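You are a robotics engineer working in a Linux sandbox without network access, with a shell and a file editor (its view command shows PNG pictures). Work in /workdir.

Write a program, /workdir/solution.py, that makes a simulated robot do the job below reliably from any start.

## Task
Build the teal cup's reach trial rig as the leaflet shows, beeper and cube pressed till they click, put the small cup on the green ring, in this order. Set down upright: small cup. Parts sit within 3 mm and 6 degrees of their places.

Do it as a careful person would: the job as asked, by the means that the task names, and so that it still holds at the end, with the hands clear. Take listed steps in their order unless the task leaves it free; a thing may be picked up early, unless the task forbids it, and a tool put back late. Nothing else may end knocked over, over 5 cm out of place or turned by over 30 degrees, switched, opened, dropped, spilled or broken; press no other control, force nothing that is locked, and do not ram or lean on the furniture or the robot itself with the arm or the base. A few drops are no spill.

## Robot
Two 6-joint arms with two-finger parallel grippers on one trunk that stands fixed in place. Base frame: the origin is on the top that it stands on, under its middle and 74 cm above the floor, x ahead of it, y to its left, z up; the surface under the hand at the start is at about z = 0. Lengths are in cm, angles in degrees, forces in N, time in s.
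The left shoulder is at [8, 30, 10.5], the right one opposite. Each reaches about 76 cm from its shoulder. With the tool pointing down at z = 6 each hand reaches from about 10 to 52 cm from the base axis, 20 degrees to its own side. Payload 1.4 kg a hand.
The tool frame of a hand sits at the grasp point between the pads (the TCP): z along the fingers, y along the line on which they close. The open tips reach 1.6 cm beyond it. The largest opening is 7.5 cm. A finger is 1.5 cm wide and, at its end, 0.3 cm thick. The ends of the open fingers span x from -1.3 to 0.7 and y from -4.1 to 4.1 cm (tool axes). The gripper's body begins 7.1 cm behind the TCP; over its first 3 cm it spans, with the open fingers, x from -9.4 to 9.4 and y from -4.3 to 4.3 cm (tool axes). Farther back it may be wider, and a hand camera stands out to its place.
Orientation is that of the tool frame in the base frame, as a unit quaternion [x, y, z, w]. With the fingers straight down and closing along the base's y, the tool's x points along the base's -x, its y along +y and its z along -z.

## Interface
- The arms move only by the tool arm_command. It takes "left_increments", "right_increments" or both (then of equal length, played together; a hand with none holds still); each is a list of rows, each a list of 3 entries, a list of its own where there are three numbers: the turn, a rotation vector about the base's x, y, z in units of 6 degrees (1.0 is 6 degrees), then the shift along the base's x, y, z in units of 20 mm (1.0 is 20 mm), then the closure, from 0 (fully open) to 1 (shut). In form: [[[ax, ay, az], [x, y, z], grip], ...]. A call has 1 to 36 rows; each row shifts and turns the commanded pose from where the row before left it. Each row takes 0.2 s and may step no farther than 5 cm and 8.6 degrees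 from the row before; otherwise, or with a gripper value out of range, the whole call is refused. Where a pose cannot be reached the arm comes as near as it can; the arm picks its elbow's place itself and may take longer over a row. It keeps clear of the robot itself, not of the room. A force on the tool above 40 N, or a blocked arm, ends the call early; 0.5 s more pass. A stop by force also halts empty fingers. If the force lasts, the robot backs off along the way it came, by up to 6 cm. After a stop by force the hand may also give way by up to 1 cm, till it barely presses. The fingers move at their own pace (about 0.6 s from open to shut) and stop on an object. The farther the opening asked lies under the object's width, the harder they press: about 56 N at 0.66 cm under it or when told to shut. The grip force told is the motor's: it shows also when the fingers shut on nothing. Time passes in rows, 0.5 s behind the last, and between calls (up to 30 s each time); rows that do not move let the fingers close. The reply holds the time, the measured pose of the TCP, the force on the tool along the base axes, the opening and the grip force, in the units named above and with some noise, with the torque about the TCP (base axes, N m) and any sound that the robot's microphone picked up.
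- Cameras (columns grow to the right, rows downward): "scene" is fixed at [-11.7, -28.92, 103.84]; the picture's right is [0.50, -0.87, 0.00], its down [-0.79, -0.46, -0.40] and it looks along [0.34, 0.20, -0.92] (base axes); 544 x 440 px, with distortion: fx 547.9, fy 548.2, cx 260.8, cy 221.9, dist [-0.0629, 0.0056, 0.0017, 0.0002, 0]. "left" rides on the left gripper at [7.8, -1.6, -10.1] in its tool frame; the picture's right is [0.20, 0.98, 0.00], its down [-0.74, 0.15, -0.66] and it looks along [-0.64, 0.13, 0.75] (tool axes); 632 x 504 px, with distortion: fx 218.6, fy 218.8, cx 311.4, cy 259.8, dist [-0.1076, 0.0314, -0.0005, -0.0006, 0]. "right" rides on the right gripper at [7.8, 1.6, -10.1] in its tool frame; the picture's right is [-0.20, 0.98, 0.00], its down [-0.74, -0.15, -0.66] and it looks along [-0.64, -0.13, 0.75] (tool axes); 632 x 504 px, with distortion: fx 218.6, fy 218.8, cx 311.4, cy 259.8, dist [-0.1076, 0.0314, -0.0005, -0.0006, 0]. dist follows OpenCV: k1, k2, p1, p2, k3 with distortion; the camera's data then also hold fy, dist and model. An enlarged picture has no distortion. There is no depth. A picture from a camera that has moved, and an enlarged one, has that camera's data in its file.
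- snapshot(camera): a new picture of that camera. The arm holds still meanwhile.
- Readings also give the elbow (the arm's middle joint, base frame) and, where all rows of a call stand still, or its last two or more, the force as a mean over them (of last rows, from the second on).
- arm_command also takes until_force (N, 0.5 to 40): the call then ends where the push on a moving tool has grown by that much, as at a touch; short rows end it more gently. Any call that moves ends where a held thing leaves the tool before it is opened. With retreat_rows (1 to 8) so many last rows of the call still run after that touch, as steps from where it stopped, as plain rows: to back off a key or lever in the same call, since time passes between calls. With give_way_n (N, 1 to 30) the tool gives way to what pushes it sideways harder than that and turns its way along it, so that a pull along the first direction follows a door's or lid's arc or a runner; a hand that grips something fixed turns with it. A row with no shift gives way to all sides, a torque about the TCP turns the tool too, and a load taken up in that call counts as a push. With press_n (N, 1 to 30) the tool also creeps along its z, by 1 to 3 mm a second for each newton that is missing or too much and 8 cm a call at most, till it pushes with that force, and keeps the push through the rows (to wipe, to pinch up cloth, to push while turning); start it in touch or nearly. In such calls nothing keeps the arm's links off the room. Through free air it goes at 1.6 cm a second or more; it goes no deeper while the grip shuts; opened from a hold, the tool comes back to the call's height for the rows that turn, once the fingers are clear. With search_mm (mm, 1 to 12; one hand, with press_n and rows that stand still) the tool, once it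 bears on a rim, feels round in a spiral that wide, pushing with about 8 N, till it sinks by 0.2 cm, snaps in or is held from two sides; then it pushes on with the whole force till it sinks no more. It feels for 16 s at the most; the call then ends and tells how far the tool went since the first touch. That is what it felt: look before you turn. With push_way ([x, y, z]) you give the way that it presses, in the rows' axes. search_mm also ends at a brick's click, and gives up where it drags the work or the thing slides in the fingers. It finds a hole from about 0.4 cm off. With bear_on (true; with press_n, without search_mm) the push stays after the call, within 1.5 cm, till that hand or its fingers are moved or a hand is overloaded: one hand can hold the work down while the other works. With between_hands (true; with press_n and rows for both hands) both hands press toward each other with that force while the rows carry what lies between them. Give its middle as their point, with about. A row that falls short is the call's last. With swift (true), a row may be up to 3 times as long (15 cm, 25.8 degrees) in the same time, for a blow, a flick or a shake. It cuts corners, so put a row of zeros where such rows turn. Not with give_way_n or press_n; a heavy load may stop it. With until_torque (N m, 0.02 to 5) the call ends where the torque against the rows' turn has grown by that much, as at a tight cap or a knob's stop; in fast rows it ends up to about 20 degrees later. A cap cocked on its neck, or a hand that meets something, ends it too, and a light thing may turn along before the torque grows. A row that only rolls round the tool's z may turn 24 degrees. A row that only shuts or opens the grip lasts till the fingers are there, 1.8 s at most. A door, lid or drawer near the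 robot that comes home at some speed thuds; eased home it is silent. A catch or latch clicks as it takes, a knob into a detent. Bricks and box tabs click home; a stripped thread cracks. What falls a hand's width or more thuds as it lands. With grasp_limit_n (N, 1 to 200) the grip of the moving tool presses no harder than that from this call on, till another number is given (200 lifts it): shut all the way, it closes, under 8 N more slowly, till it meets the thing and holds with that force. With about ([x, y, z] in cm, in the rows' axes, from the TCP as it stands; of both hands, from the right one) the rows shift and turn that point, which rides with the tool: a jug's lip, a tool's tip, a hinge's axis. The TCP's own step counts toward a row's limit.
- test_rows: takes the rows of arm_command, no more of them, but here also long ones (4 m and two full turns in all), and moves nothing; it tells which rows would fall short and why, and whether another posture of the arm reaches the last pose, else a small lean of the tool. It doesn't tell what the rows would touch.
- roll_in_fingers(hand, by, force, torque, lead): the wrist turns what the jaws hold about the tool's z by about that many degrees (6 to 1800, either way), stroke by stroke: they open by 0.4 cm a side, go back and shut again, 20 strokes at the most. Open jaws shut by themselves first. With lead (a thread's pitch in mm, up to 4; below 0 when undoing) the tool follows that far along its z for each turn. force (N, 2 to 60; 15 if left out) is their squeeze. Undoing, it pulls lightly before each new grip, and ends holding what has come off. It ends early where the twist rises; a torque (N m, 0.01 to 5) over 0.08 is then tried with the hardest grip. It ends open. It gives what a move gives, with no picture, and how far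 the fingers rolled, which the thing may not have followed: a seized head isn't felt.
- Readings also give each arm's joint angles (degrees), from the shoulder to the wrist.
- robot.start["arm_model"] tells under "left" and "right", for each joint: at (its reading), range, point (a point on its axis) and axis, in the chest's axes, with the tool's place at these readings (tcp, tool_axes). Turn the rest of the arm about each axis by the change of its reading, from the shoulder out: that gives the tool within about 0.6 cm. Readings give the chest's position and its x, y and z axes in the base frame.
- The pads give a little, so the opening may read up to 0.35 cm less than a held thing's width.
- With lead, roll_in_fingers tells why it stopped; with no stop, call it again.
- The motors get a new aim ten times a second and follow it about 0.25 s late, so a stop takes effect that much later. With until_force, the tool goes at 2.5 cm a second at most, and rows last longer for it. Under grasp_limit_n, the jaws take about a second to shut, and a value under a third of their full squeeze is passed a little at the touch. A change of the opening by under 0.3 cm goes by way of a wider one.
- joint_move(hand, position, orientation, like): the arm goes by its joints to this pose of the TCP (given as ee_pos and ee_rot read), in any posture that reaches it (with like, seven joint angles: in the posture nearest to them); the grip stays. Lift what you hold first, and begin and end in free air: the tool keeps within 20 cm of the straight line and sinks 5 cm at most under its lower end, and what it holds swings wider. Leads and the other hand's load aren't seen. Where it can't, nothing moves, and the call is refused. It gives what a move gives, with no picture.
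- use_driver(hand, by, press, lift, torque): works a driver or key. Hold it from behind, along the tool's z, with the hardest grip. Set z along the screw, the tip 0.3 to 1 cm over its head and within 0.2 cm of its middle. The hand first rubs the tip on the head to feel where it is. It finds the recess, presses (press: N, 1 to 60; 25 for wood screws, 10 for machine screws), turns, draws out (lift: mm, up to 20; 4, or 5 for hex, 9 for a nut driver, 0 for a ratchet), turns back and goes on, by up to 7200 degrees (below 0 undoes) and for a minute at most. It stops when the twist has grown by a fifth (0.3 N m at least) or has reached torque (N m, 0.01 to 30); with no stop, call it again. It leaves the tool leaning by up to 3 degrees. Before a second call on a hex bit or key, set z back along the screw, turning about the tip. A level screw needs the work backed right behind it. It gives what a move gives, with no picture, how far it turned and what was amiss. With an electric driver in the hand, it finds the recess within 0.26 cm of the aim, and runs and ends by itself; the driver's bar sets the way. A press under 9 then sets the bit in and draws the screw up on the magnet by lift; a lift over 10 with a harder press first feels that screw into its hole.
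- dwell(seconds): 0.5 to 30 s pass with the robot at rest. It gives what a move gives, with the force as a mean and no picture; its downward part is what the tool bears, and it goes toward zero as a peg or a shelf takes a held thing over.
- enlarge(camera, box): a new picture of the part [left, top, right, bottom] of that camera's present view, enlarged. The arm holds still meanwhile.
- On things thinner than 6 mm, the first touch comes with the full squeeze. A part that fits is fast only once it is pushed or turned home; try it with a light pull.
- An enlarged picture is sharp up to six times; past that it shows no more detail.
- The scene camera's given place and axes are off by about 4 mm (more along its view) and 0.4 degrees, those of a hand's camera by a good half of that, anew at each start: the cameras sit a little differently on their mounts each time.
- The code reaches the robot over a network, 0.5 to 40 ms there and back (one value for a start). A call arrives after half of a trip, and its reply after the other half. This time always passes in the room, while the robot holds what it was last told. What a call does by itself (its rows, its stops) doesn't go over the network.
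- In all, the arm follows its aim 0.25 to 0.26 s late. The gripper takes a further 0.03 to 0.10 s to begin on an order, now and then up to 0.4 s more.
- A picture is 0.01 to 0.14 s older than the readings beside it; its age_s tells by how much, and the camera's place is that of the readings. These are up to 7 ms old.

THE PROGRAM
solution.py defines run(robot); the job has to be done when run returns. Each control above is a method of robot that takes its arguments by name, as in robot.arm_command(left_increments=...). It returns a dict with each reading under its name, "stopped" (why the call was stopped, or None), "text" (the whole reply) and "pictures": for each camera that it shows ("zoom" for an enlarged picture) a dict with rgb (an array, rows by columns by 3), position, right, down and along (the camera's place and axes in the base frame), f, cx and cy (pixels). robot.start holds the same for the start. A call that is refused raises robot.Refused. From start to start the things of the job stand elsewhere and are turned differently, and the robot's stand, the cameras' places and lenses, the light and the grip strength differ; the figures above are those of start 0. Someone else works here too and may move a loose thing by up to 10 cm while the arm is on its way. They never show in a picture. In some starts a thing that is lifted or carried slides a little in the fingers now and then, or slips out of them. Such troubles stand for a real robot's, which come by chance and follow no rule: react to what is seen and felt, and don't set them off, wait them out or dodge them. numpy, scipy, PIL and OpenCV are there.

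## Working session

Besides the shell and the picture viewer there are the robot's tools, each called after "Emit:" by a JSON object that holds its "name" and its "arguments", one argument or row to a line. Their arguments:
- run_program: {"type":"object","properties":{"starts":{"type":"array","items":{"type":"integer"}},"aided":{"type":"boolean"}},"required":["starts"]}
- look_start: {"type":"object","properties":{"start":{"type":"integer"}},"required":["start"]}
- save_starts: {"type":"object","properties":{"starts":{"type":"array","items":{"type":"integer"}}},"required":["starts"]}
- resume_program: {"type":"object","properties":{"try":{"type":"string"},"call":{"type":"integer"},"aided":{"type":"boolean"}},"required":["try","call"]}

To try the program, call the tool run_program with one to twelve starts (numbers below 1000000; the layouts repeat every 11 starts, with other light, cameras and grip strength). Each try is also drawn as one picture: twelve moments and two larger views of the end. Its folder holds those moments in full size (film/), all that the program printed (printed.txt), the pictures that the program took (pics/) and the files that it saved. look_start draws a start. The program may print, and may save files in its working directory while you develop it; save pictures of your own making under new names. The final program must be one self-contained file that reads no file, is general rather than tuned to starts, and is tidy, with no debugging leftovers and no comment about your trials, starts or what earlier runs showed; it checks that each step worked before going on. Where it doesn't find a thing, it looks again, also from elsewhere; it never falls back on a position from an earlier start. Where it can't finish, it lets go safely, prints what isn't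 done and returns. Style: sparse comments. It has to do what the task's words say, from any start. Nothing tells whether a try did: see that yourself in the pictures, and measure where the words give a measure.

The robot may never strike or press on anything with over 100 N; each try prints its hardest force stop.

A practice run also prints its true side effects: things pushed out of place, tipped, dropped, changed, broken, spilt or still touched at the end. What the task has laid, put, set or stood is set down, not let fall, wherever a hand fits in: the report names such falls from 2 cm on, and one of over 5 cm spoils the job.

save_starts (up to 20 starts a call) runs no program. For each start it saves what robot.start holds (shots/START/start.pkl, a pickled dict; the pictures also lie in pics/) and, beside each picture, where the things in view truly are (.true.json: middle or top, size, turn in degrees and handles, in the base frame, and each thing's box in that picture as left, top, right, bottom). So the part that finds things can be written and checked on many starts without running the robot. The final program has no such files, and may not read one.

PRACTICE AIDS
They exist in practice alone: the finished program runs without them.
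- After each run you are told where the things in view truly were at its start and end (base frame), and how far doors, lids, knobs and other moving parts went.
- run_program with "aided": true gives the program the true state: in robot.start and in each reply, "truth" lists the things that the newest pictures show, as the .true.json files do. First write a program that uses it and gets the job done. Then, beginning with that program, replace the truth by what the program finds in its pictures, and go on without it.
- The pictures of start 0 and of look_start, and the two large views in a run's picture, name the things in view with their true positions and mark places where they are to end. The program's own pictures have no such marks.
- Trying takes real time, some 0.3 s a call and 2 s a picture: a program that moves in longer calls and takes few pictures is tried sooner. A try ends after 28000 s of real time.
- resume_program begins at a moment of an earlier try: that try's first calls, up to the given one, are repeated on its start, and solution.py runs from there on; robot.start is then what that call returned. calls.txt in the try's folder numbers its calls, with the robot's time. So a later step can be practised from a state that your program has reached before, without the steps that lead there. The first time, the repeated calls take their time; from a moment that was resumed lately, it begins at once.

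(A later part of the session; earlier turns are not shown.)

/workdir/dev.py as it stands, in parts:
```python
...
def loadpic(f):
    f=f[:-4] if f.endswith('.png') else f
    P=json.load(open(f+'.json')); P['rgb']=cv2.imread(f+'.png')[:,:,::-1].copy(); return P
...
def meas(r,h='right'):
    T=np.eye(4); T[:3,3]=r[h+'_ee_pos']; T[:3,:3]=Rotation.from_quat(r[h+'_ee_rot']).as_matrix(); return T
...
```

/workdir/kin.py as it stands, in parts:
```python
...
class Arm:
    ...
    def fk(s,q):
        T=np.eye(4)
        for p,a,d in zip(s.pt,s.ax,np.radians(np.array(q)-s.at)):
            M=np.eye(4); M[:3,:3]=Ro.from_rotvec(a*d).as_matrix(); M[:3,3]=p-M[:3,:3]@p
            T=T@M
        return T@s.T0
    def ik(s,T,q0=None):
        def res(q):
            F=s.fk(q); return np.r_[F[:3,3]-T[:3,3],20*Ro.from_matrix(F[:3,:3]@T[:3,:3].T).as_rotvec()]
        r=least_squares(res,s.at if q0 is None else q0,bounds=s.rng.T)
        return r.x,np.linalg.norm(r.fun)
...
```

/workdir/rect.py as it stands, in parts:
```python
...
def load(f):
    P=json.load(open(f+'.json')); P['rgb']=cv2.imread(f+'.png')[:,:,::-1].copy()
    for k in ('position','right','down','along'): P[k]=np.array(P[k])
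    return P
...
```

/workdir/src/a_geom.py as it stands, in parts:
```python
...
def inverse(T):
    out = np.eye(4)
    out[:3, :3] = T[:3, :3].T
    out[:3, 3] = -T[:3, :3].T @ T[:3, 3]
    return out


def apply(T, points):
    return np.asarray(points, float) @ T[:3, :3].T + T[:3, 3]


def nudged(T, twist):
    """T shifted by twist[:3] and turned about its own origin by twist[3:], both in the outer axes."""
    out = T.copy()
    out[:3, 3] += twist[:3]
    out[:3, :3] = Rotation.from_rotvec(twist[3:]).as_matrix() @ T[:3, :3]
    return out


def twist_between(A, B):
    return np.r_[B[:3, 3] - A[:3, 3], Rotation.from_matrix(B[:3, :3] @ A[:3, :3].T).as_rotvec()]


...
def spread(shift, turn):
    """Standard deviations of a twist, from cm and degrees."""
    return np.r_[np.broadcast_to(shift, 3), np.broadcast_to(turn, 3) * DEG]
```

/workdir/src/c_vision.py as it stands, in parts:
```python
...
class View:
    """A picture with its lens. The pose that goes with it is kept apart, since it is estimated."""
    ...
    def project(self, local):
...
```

```bash
cd /workdir && cat t3.py mont.py; cat solution.py | head -80; ls runs; ls start0 start0/pics
```

```text
from dev import *
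from kin import Arm
out=pickle.load(open('tmp/calib.pkl','rb'))
def joints(A,q):
    T=np.eye(4); P=[];Z=[]
    for p,a,d in zip(A.pt,A.ax,np.radians(np.array(q)-A.at)):
        P.append(apply(T,p)); Z.append(T[:3,:3]@a)
        M=np.eye(4); M[:3,:3]=Rotation.from_rotvec(a*d).as_matrix(); M[:3,3]=p-M[:3,:3]@p; T=T@M
    return np.array(P),np.array(Z),T@A.T0
def cols(A,r):
    P,Z,T=joints(A,r['qr']); c=r['told'][:3,3]
    J=np.array([np.r_[np.cross(z,c-p),z] for p,z in zip(P,Z)]).T*DEG
    hand=apply(T,[-4,0,-12]); ms=[((P[1]+P[2])/2,1.3,1),((P[2]+P[3])/2,1.0,2),((P[3]+P[4])/2,.5,3),(hand,1.0,5)]
    tau=np.array([sum(m*9.81*np.cross(p-P[j],-UP)@Z[j]/100 for p,m,k in ms if k>=j) for j in range(6)])
    def rigid(p,R): return np.array([np.r_[a,0,0,0] for a in R.T]+[np.r_[np.cross(a,c-p),a]*DEG for a in R.T]).T
    C=dict(off=J,sag=J[:,1:5]*tau[1:5],base=rigid(P[0],np.eye(3)),eye=rigid(c,r['told'][:3,:3]),scale=J*np.radians(r['qr']-A.at),
      sc=np.c_[J*np.sin(np.radians(r['qr'])),J*np.cos(np.radians(r['qr']))], lash=J*np.clip((r['qr']-r['qc'])/.4,-1,1),
      link=np.array([np.r_[(P[k+1]-P[k])/norm(P[k+1]-P[k]),0,0,0] for k in (1,2)]).T,
      obj=np.c_[rigid(np.array([23,-30,0.]),np.eye(3))[:,[0,1,5]]*r['onbase'],rigid(np.array([23,0,0.]),np.eye(3))[:,[0,1,5]]*(1-r['onbase'])])
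    return C,tau
sd=dict(off=2,sag=.5,base=np.r_[.3,.3,.3,1,1,1],eye=np.r_[.2,.2,.2,.3,.3,.3],scale=1,sc=1,lash=.3,link=.2,obj=np.r_[.1,.1,.3,.1,.1,.3])
for d,(st,rows) in out.items():
    A=Arm(st['arm_model']['right'],np.array(st['chest position']))
    rows=[r for r in rows if r['sup']>.55]
    for r in rows: r['C'],r['tau']=cols(A,r); r['y']=twist_between(r['told'],r['cam'])
    print(d,len(rows))
    for ks in (['off'],['off','sag'],['off','sag','base'],['off','sag','base','link'],['off','sag','sc'],['off','sag','base','scale'],['off','sag','base','lash']):
        ks=ks+['eye','obj']
        X=np.array([np.hstack([r['C'][k]*sd[k] for k in ks]) for r in rows]); Y=np.array([r['y'] for r in rows])
        W=np.array([np.linalg.inv(r['cov']+np.diag(spread(.05,.15)**2)) for r in rows])
        def fit(m): return np.linalg.solve(np.eye(X.shape[2])+np.einsum('nia,nij,njb->ab',X[m],W[m],X[m]),np.einsum('nia,nij,nj->a',X[m],W[m],Y[m]))
        E=np.array([Y[i]-X[i]@fit(np.arange(len(Y))!=i) for i in range(len(Y))]); E[:,3:]/=DEG
        p=fit(np.arange(len(Y))>=0); k0=0; txt=''
        for k in ks:
            n=rows[0]['C'][k].shape[1]
            if k not in('obj',): txt+=f' {k}{p[k0:k0+n]*sd[k]}'
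            k0+=n
        print('  ',ks[:-2],np.sqrt((E**2).mean(0)),txt if len(ks)==5 and 'base' in ks or len(ks)==4 else '')
import cv2,sys,numpy as np
def mont(files,out,cols=3,scale=1.0):
    ims=[cv2.imread(f) if isinstance(f,str) else f for f in files]
    if scale!=1: ims=[cv2.resize(i,None,fx=scale,fy=scale,interpolation=cv2.INTER_AREA if scale<1 else cv2.INTER_CUBIC) for i in ims]
    h=max(i.shape[0] for i in ims); w=max(i.shape[1] for i in ims)
    rows=(len(ims)+cols-1)//cols
    M=np.zeros((rows*h,cols*w,3),np.uint8)
    for k,i in enumerate(ims):
        M[k//cols*h:k//cols*h+i.shape[0],k%cols*w:k%cols*w+i.shape[1]]=i
    cv2.imwrite(out,M)
if __name__=='__main__':
    mont(sys.argv[4:],sys.argv[1],int(sys.argv[2]),float(sys.argv[3]))
import numpy as np, pickle
from scipy.spatial.transform import Rotation as Ro
np.set_printoptions(precision=2,suppress=True,linewidth=160)
def pose(p,yaw=0,lean=0,roll=0):
    T=np.eye(4); T[:3,3]=p
    T[:3,:3]=Ro.from_euler('ZYX',[yaw,-lean,roll],degrees=True).as_matrix()@np.diag([-1,1,-1.])
    return T
def meas(r,h='right'):
    T=np.eye(4); T[:3,3]=r[h+'_ee_pos']; T[:3,:3]=Ro.from_quat(r[h+'_ee_rot']).as_matrix(); return T
class X:
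    def __init__(s,robot):
        s.robot=robot; s.log=[]; s.cmd={h:meas(robot.start,h) for h in('left','right')}; s.rec(robot.start,'start')
    def rec(s,r,tag):
        s.log.append((tag,s.cmd['right'].copy(),{k:v for k,v in r.items() if k!='pictures'},{k:{a:b for a,b in v.items() if a!='rgb'} for k,v in r.get('pictures',{}).items()}))
        if r.get('stopped'): print(tag,r['stopped'])
        return r
    def go(s,T,g=0,tag='go',v=3,h='right',**kw):
        c=s.cmd[h]; d=T[:3,3]-c[:3,3]; w=np.degrees(Ro.from_matrix(T[:3,:3]@c[:3,:3].T).as_rotvec())
        n=int(max(1,np.ceil(np.linalg.norm(d)/v),np.ceil(np.linalg.norm(w)/7)))
        r=s.robot.arm_command(**{h+'_increments':[[list(w/6/n),list(d/2/n),g]]*n},**kw)
        s.cmd[h]=T.copy()
        return s.rec(r,tag)
    def snap(s,c='right'): return s.rec(s.robot.snapshot(camera=c),'snap')
    def zoom(s,box,c='right'): return s.rec(s.robot.enlarge(camera=c,box=[int(b) for b in box]),'zoom')
    def scene(s,p,w):
        P=s.robot.start['pictures']['scene']; c=np.array([P['right'],P['down'],P['along']])@(np.array(p)-P['position'])
        u=np.array([P['f']*c[0]/c[2]+P['cx'],P['f']*c[1]/c[2]+P['cy']])
        return s.zoom([u[0]-w/2,u[1]-w*.404,u[0]+w/2,u[1]+w*.404],'scene')
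    def save(s): pickle.dump(s.log,open('log.pkl','wb'))
import numpy as np, pickle
from scipy.spatial.transform import Rotation as Ro
from scipy.optimize import least_squares
class Arm:
    def __init__(s, model, chest):
        J=[0,1,3,4,5,6]
        s.at=np.array(model['at'])[J]; s.rng=np.array(model['range'])[J]
        s.pt=np.array(model['point'])[J]+chest; s.ax=np.array(model['axis'])[J]
        s.ax/=np.linalg.norm(s.ax,axis=1)[:,None]
        s.T0=np.eye(4); s.T0[:3,3]=np.array(model['tcp'])+chest
        s.T0[:3,:3]=Ro.from_matrix(np.array(model['tool_axes']).T).as_matrix()
    def fk(s,q):
        T=np.eye(4)
        for p,a,d in zip(s.pt,s.ax,np.radians(np.array(q)-s.at)):
            M=np.eye(4); M[:3,:3]=Ro.from_rotvec(a*d).as_matrix(); M[:3,3]=p-M[:3,:3]@p
            T=T@M
        return T@s.T0
    def ik(s,T,q0=None):
        def res(q):
            F=s.fk(q); return np.r_[F[:3,3]-T[:3,3],20*Ro.from_matrix(F[:3,:3]@T[:3,:3].T).as_rotvec()]
        r=least_squares(res,s.at if q0 is None else q0,bounds=s.rng.T)
        return r.x,np.linalg.norm(r.fun)
def pose(p,yaw=0,lean=0,roll=0):
    T=np.eye(4); T[:3,3]=p
    T[:3,:3]=Ro.from_euler('ZYX',[yaw,-lean,roll],degrees=True).as_matrix()@np.diag([-1,1,-1.])
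    return T
def run(robot):
    x=X(robot); A=Arm(robot.start['arm_model']['right'],np.array(robot.start['chest position']))
    x.go(pose([36,-30,16])); T=pose([29,-24,15],90,10); x.go(T); q,_=A.ik(T,[20,0,100,80,90,-70])
    for s in [1]*10+[0,0]+[-1]*12+[0]+[1]*12+[-6,0,6,0]:
        q=q+s*0.2*np.array([1,1,1,1,1,1]); x.go(A.fk(q),tag='step')
        x.log[-1]+=(q.copy(),)
    tr=robot.start['truth']
    t=[t for t in tr if t['name']=='slotted post'][1]
    p=np.array(t['centre']); x.go(pose([p[0]-3,p[1]-3,17],70,15)); x.go(pose([p[0],p[1]+1.5,15],90,10)); x.snap()
    x.zoom([250,150,370,246]); x.zoom([250,90,370,186]); x.zoom([220,190,400,334])
    t=[t for t in tr if t['name']=='trial base'][0]
    p=np.array([*t['centre'][:2],0])+Ro.from_euler('z',t['yaw'],degrees=True).apply([-8,5.5,0])
    x.go(pose([p[0],p[1],17],45,10)); x.go(pose([p[0]+3,p[1],5],0,0)); x.snap(); x.zoom([240,130,380,242]); x.zoom([220,190,400,334])
    x.save()
002_start5
003_start6
004_start10
004_start2
004_start7
006_start28
007_start1
007_start14
007_start22
007_start5
008_start8
008_start9
start0:
pics

start0/pics:
000_left.json
000_left.png
000_right.json
000_right.png
000_scene.json
000_scene.png
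```

View /workdir/start0/pics/000_scene.png

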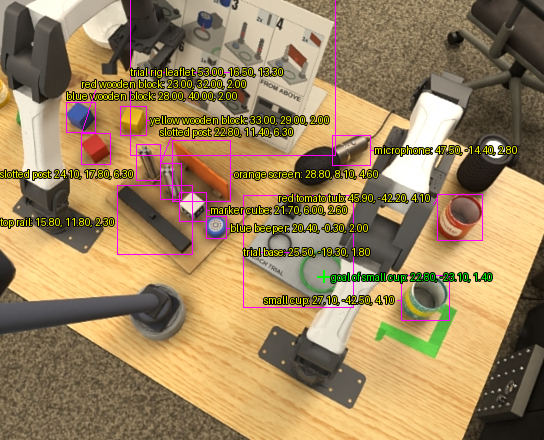

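```bash
cd /workdir && ls runs/006_start28/pics | head -80; python3 mont.py tmp/m.png 2 1 runs/006_start28/pics/016_zoom.png runs/006_start28/pics/024_zoom.png shots/0/pics/*right.png shots/3/pics/*right.png; ls shots/0/pics
```

```text
000_left.json
000_left.png
000_right.json
000_right.png
000_scene.json
000_scene.png
003_zoom.json
003_zoom.png
005_zoom.json
005_zoom.png
008_zoom.json
008_zoom.png
010_zoom.json
010_zoom.png
015_right.json
015_right.png
016_zoom.json
016_zoom.png
019_right.json
019_right.png
020_zoom.json
020_zoom.png
023_right.json
023_right.png
024_zoom.json
024_zoom.png
028_right.json
028_right.png
029_zoom.json
029_zoom.png
030_zoom.json
030_zoom.png
032_zoom.json
032_zoom.png
035_zoom.json
035_zoom.png
000_left.json
000_left.png
000_left.true.json
000_right.json
000_right.png
000_right.true.json
000_scene.json
000_scene.png
000_scene.true.json
```

View /workdir/tmp/m.png

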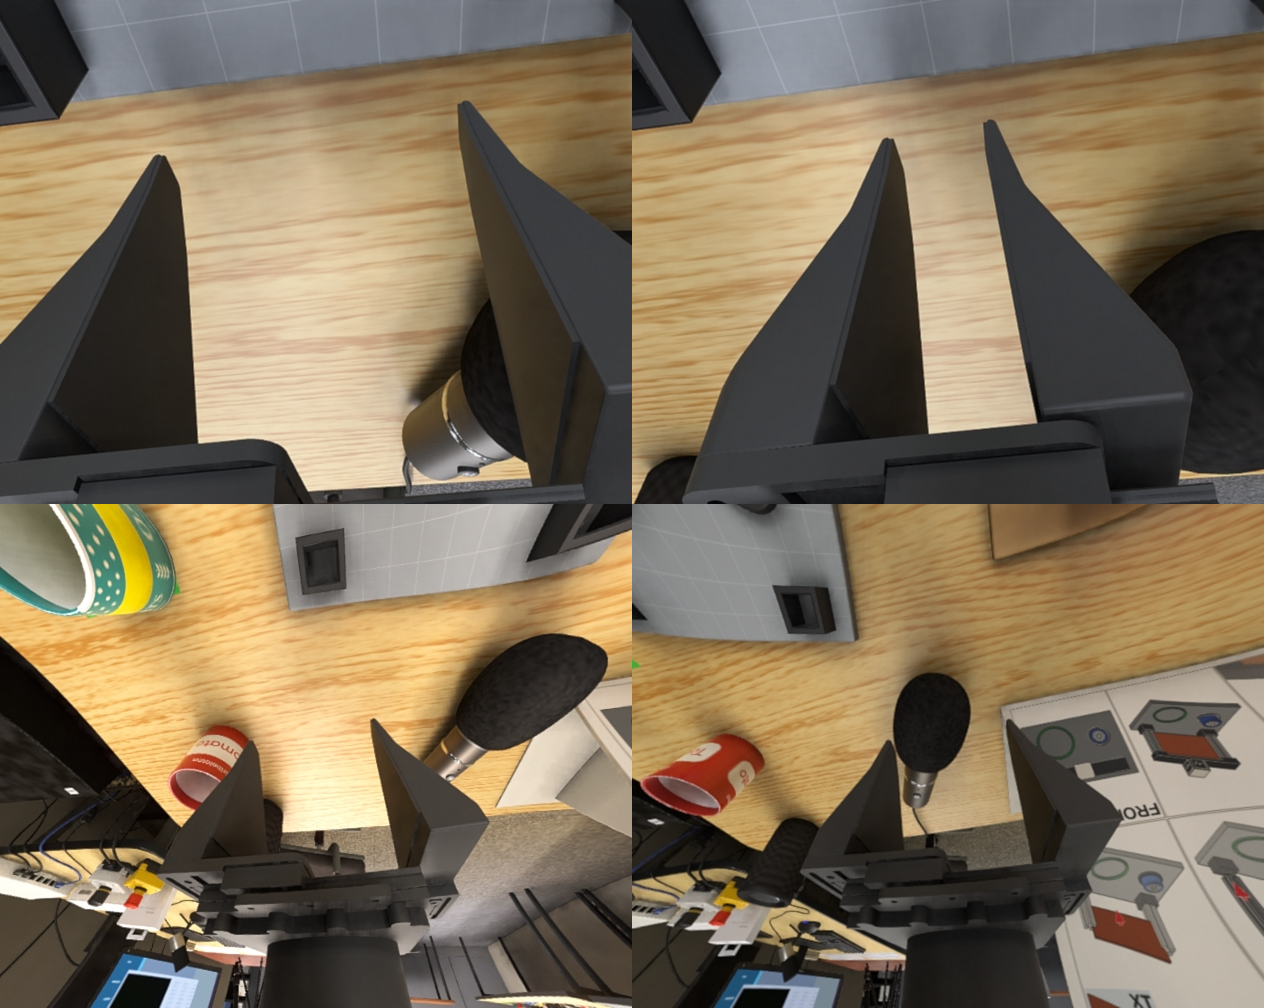

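```bash
cd /workdir && cat > t6.py <<'EOF'
from dev import *
from scipy.optimize import least_squares
log=pickle.load(open('runs/006_start28/log.pkl','rb'))
Z=[(r,p) for tag,c,r,p in log if tag in('zoom',)]
print([ (t,list(p)) for t,c,r,p in log][:40])
vs={}
last=None
for tag,c,r,p in log:
    if 'right_ee_pos' in r: last=r
    if tag=='zoom':
        for n in ('016','024'):
            v=View(loadpic(f'runs/006_start28/pics/{n}_zoom'))
            if np.allclose(v.told[:3,3],p['zoom']['position'],atol=1e-3) and abs(v.focal[0]-p['zoom']['f'])<.1: vs[n]=(v,inverse(meas(last))@v.told,last['right_grip_width'])
for n in vs: print(n,vs[n][1],vs[n][2],vs[n][0].focal,vs[n][0].centre)
obs={'apex':[('016',-1,238,233),('016',1,698,152),('024',-1,382,208),('024',1,538,180)],
'inner':[('016',-1,247,235),('016',1,687,157),('024',-1,391,209),('024',1,528,185)],
'back':[('016',-1,269,280),('016',1,689,210),('024',-1,409,260)],
'knee':[('016',-1,160,343),('016',1,782,245),('024',-1,327,316),('024',1,590,277)],
'knee2':[('024',-1,150,560),('024',1,817,520)],
'root':[('016',-1,75,603),('016',1,865,513),('024',-1,302,577),('024',1,597,545)]}
for k,o in obs.items():
    def res(x):
        return np.concatenate([vs[n][0].project(apply(inverse(vs[n][1]),[x[0],s*(vs[n][2]/2+x[1]),x[2]]))-((np.array([u,v])+.5)/1.5-.5) for n,s,u,v in o])
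    r=least_squares(res,[0,0,0]); print(k,r.x,r.fun)
EOF
OMP_NUM_THREADS=1 python3 t6.py
```

```text
[('start', ['scene', 'right', 'left']), ('go', []), ('go', []), ('zoom', ['zoom']), ('go', []), ('zoom', ['zoom']), ('go', []), ('zoom', ['zoom']), ('go', []), ('zoom', ['zoom']), ('go', []), ('go', []), ('go', []), ('snap', ['right']), ('zoom', ['zoom']), ('go', []), ('go', []), ('snap', ['right']), ('zoom', ['zoom']), ('go', []), ('go', []), ('snap', ['right']), ('zoom', ['zoom']), ('go', []), ('go', []), ('snap', ['right']), ('zoom', ['zoom']), ('zoom', ['zoom']), ('go', []), ('zoom', ['zoom']), ('go', []), ('zoom', ['zoom'])]
016 [[ -0.2   -0.74  -0.64   7.83]
 [  0.98  -0.15  -0.13   1.64]
 [  0.    -0.66   0.75 -10.03]
 [  0.     0.     0.     1.  ]] 7.49 [543.4 543.4] [319.3 207.9]
024 [[ -0.2   -0.74  -0.64   7.82]
 [  0.98  -0.15  -0.14   1.67]
 [  0.    -0.66   0.75 -10.06]
 [  0.     0.     0.     1.  ]] 2.29 [543.4 543.4] [319.3 207.9]
apex [ 1.11 -0.01  0.66] [-0.21  0.45  7.9  -0.9   7.23 -1.81 -1.58  0.19]
inner [ 1.1  -0.18  0.59] [-0.32  0.08  8.49 -0.88  7.82 -1.57 -1.68  0.14]
back [ 0.36 -0.29  0.28] [-1.63  1.28  5.89  0.08  7.66 -3.22]
knee [ 1.13  0.52 -1.82] [ 0.49  0.81  9.3  -1.    7.93 -1.05 -2.55 -1.07]
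knee2 [ 0.57  2.4  -5.21] [  1.49  12.89  -1.33 -11.52]
root [ 1.13  0.19 -5.75] [ 1.36  0.7  13.85 -0.74 10.96 -2.08 -4.2  -1.29]
```

```bash
cd /workdir && cat >> t6.py <<'EOF'
del obs['knee2']
K=list(obs)
def res(z):
    tw=z[:6]*spread(.25,.25); out=[z[:6]]
    for i,k in enumerate(K):
        x=z[6+3*i:9+3*i]
        out+=[(vs[n][0].project(apply(inverse(nudged(vs[n][1],tw)),[x[0],s*(vs[n][2]/2+x[1]),x[2]]))-((np.array([u,v])+.5)/1.5-.5)) for n,s,u,v in obs[k]]
    return np.concatenate(out)
r=least_squares(res,np.zeros(6+3*len(K))+.01); print(r.x[:6]*.25); print(dict(zip(K,r.x[6:].reshape(-1,3)))); print(r.fun)
EOF
OMP_NUM_THREADS=1 python3 t6.py | tail -5
```

```text
root [ 1.13  0.19 -5.75] [ 1.36  0.7  13.85 -0.74 10.96 -2.08 -4.2  -1.29]
[ 0.    0.18 -0.   -0.11  0.   -0.14]
{'apex': array([0.54, 0.2 , 1.58]), 'inner': array([0.53, 0.02, 1.5 ]), 'back': array([-0.48, -0.01,  1.43]), 'knee': array([ 0.57,  0.78, -1.13]), 'root': array([ 0.59,  0.41, -5.4 ])}
[ 0.    0.73 -0.   -0.45  0.02 -0.55  0.19  0.11  0.02  0.53 -0.43 -0.56 -0.09 -0.06  0.09 -0.25  0.59  0.54  0.13 -0.31 -0.25 -0.1   0.26  0.78 -0.04  1.1  -0.67 -1.85
  0.72  0.58  0.12  0.53 -0.92  0.32 -0.58 -1.29  1.41  0.94  1.47  0.73 -0.9  -0.4  -1.34 -1.34]
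```

```bash
cd /workdir && cat >> t6.py <<'EOF'
tw=r.x[:6]*spread(.25,.25)
def back(n,s,u,v,fn):
    def res(x): return vs[n][0].project(apply(inverse(nudged(vs[n][1],tw)),fn(x,s,vs[n][2]/2)))-((np.array([u,v])+.5)/1.5-.5)
    r=least_squares(res,[-1,0.1]); return fn(r.x,1,0)
inner=lambda x,s,h:np.array([x[0],s*(h+0.02+(1.5-x[1])*0.055),x[1]])
front=lambda x,s,h:np.array([.58,s*(h+x[0]),x[1]])
for a in [('016',-1,269,280),('016',-1,279,380),('016',-1,297,664),('024',-1,445,650),('016',1,689,210),('016',1,745,555),('016',1,795,725)]: print(a,back(*a,inner))
for a in [('024',-1,150,560),('024',1,817,520),('024',1,835,585),('016',1,948,340),('024',-1,95,700)]: print(a,back(*a,front))
EOF
OMP_NUM_THREADS=1 python3 t6.py | tail -12
```

```text
('016', -1, 269, 280) [-0.49  0.02  1.49]
('016', -1, 279, 380) [-1.82  0.09  0.25]
('016', -1, 297, 664) [-5.1   0.29 -3.41]
('024', -1, 445, 650) [-5.28  0.29 -3.36]
('016', 1, 689, 210) [-0.53  0.02  1.56]
('016', 1, 745, 555) [-5.97  0.2  -1.76]
('016', 1, 795, 725) [-6.69  0.35 -4.46]
('024', -1, 150, 560) [ 0.58  2.28 -4.97]
('024', 1, 817, 520) [ 0.58  2.57 -5.42]
('024', 1, 835, 585) [ 0.58  2.52 -6.11]
('016', 1, 948, 340) [ 0.58  2.02 -3.28]
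('024', -1, 95, 700) [ 0.58  2.36 -6.51]
```

```bash
cd /workdir && cat > t7.py <<'EOF'
from dev import *
from kin import Arm
log=pickle.load(open('runs/008_start8/log.pkl','rb'))
st=log[0][2]; print(st['arm_model']['right']); print(log[3][2]); 
for e in log:
    if e[0] in('snap','zoom'): print({k:v for k,v in e[2].items() if k!='truth'},e[3]); break
A=Arm(st['arm_model']['right'],np.array(st['chest position']))
np.set_printoptions(precision=3)
X=[];Y=[]
for d in ['runs/008_start8','runs/008_start9','runs/007_start5','runs/007_start1']:
    log=pickle.load(open(d+'/log.pkl','rb')); st=log[0][2]; A=Arm(st['arm_model']['right'],np.array(st['chest position']))
    for e in log[1:]:
        r=e[2]
        if 'right_ee_pos' not in r: continue
        qj=np.array(r['right_joint angles'])[[0,1,3,4,5,6]]
        q,_=A.ik(meas(r),np.clip(qj,A.rng[:,0]+.01,A.rng[:,1]-.01)); qc,res=A.ik(e[1],q)
        if res>1e-3: continue
        J=np.array([twist_between(A.fk(q),A.fk(q+1e-3*v))/1e-3/DEG for v in np.eye(6)]).T; J[:3]/=100
        X.append(np.r_[(qc-q),q-qj]); Y.append(J.T@np.r_[r['right_contact_force'],r['right_torque']])
X=np.array(X);Y=np.array(Y); print(X[:,6:].mean(0),X[:,6:].std(0))
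for j in range(6):
    m=np.abs(X[:,j])<1.2
    print(j,np.polyfit(X[m,j]*DEG,Y[m,j],1),np.corrcoef(X[m,j],Y[m,j])[0,1])
EOF
OMP_NUM_THREADS=1 python3 t7.py
```

```text
{'at': [0.47, 26.31, 0.0, 73.8, 81.65, 89.68, 0.64], 'range': [[-148.0, 173.0], [-88.0, 118.0], [0.0, 0.0], [2.0, 175.0], [-88.0, 88.0], [2.0, 178.0], [-118.0, 118.0]], 'point': [[6.0, -30.0, -4.09], [8.0, -29.98, 0.0], [8.0, -29.98, 0.0], [19.7, -29.88, 23.67], [44.87, -29.68, 25.27], [48.59, -29.65, 17.75], [44.54, -29.66, 14.35]], 'axis': [[0.0, 0.0, 1.0], [-0.0083, 1.0, 0.0], [0.0, 0.0, 0.0], [-0.0083, 1.0, 0.0], [-0.0083, 1.0, 0.0], [-0.9995, -0.0083, 0.0308], [-0.0308, 0.0053, -0.9995]], 'slides': [False, False, False, False, False, False, False], 'tcp': [39.74, -29.58, 1.39], 'tool_axes': [[-0.9995, 0.0029, 0.0308], [0.003, 1.0, 0.0053], [-0.0308, 0.0053, -0.9995]]}
{'stopped': None, 'text': "time: 5.1\nleft_ee_pos: [39.59, 29.55, 11.23]\nleft_ee_rot: [-0.002, 1.0, -0.004, -0.01]\nleft_contact_force: [0.4, 0.0, -0.5]\nleft_torque: [0.01, 0.02, 0.0]\nleft_grip_width: 7.49\nleft_grip_force: 0.0\nleft_joint angles: [0.5, 25.3, 0.0, 76.7, 79.2, 89.5, 0.6]\nleft_elbow: [19.48, 29.61, 34.47]\nright_ee_pos: [28.9, -24.11, 14.93]\nright_ee_rot: [-0.701, 0.708, 0.059, 0.056]\nright_contact_force: [1.5, 0.4, 0.7]\nright_torque: [-0.01, -0.03, 0.0]\nright_grip_width: 7.5\nright_grip_force: 0.0\nright_joint angles: [18.1, -7.1, 0.0, 104.7, 79.7, 81.0, -71.2]\nright_elbow: [4.58, -30.47, 36.8]\nright joints allow a turn about the tool's z of: [210.0, -40.0]\nchest position: [0.01, -0.01, 10.48]\nchest axes: [[1.0, 0.0, 0.0], [0.0, 1.0, 0.0], [0.0, 0.0, 1.0]]", 'time': 5.1, 'left_ee_pos': [39.59, 29.55, 11.23], 'left_ee_rot': [-0.002, 1.0, -0.004, -0.01], 'left_contact_force': [0.4, 0.0, -0.5], 'left_torque': [0.01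, 0.02, 0.0], 'left_grip_width': 7.49, 'left_grip_force': 0.0, 'left_joint angles': [0.5, 25.3, 0.0, 76.7, 79.2, 89.5, 0.6], 'left_elbow': [19.48, 29.61, 34.47], 'right_ee_pos': [28.9, -24.11, 14.93], 'right_ee_rot': [-0.701, 0.708, 0.059, 0.056], 'right_contact_force': [1.5, 0.4, 0.7], 'right_torque': [-0.01, -0.03, 0.0], 'right_grip_width': 7.5, 'right_grip_force': 0.0, 'right_joint angles': [18.1, -7.1, 0.0, 104.7, 79.7, 81.0, -71.2], 'right_elbow': [4.58, -30.47, 36.8], "right joints allow a turn about the tool's z of": [210.0, -40.0], 'chest position': [0.01, -0.01, 10.48], 'chest axes': [[1.0, 0.0, 0.0], [0.0, 1.0, 0.0], [0.0, 0.0, 1.0]], 'truth': [{'name': 'trial base', 'centre': [23.4, -36.0, 1.8], 'size': [22.0, 16.0, 3.6], 'yaw': -92.0, 'tilt': 0, 'foot_top_z': [0.0, 3.6]}, {'name': 'slotted post', 'centre': [22.3, 5.3, 6.3], 'size': [2.0, 2.0, 11.0], 'yaw': -102.0, 'tilt': 0, 'foot_top_z': [0.8, 11.8]}, {'name': 'slotted post', 'centre': [21.0, -1.1, 6.3], 'size': [2.0, 2.0, 11.0], 'yaw': -102.0, 'tilt': 0, 'foot_top_z': [0.8, 11.8]}, {'name': 'orange screen', 'centre': [27.0, -4.4, 4.6], 'size': [15.0, 0.5, 7.6], 'yaw': -102.0, 'tilt': 0, 'foot_top_z': [0.8, 8.4]}, {'name': 'top rail', 'centre': [14.0, -0.7, 2.3], 'size': [19.0, 2.9, 3.0], 'yaw': -102.0, 'tilt': 0, 'foot_top_z': [0.8, 3.8]}, {'name': 'marker cube', 'centre': [19.9, -6.5, 2.6], 'size': [3.6, 3.6, 3.6], 'yaw': -102.0, 'tilt': 0, 'foot_top_z': [0.8, 4.4]}, {'name': 'blue beeper', 'centre': [18.6, -12.8, 2.0], 'size': [4.0, 4.0, 2.4], 'yaw': -102.0, 'tilt': 0, 'foot_top_z': [0.8, 3.2]}, {'name': 'small cup', 'centre': [23.9, -56.7, 4.1], 'size': [6.6, 6.6, 8.1], 'yaw': -82.0, 'tilt': 0, 'foot_top_z': [0.0, 8.1]}, {'name': 'green ring', 'top': [20.8, -39.9, 1.4], 'size': [7.4, 7.4], 'yaw': -92.0},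 {'name': 'blue wooden block', 'centre': [28.0, 30.0, 2.0], 'size': [4.0, 4.0, 4.0], 'yaw': -93.0, 'tilt': 0, 'foot_top_z': [0.0, 4.0]}, {'name': 'yellow wooden block', 'centre': [33.0, 19.0, 2.0], 'size': [4.0, 4.0, 4.0], 'yaw': -76.0, 'tilt': 0, 'foot_top_z': [0.0, 4.0]}, {'name': 'cereal bowl', 'centre': [52.0, 37.0, 3.4], 'size': [15.0, 14.8, 6.8], 'yaw': -90.0, 'tilt': 0, 'foot_top_z': [0.0, 6.8]}, {'name': 'foam windscreen', 'centre': [42.0, -21.7, 3.7], 'size': [7.1, 7.1, 9.4], 'yaw': -26.0, 'tilt': 82, 'foot_top_z': [-0.4, 7.9]}, {'name': 'red wooden block', 'centre': [23.0, 22.0, 2.0], 'size': [4.0, 4.0, 4.0], 'yaw': -110.0, 'tilt': 0, 'foot_top_z': [0.0, 4.0]}, {'name': 'microphone', 'centre': [47.5, -24.4, 2.8], 'size': [4.1, 4.1, 16.8], 'yaw': -26.0, 'tilt': 82, 'foot_top_z': [-0.4, 6.1]}, {'name': 'green wooden block', 'centre': [22.0, 40.0, 2.0], 'size': [4.0, 4.0, 4.0], 'yaw': -59.0, 'tilt': 0, 'foot_top_z': [0.0, 4.0]}]}
{'stopped': None, 'text': 'taken', 'taken': ''} {'right': {'position': array([19.18, -9.22, 23.46]), 'right': array([-0.98,  0.2 ,  0.03]), 'down': array([0.15, 0.61, 0.78]), 'along': array([ 0.14,  0.77, -0.63]), 'f': 218.6, 'cx': 311.4, 'cy': 259.8, 'fy': 218.8, 'dist': array([-0.11,  0.03, -0.  , -0.  ,  0.  ]), 'model': 'radial', 'age_s': 0.039}}
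[ 0.001 -0.013 -0.021  0.024  0.003 -0.003] [0.059 0.055 0.063 0.065 0.055 0.068]
0 [-5.611  0.003] -0.19768087884441476
1 [-0.962  0.013] -0.04515872807969513
2 [-26.453  -0.065] -0.5940453576854583
3 [-2.242  0.009] -0.05901595156981573
4 [1.126 0.001] 0.06942864270436182
5 [-2.169 -0.   ] -0.3241422756471273
```

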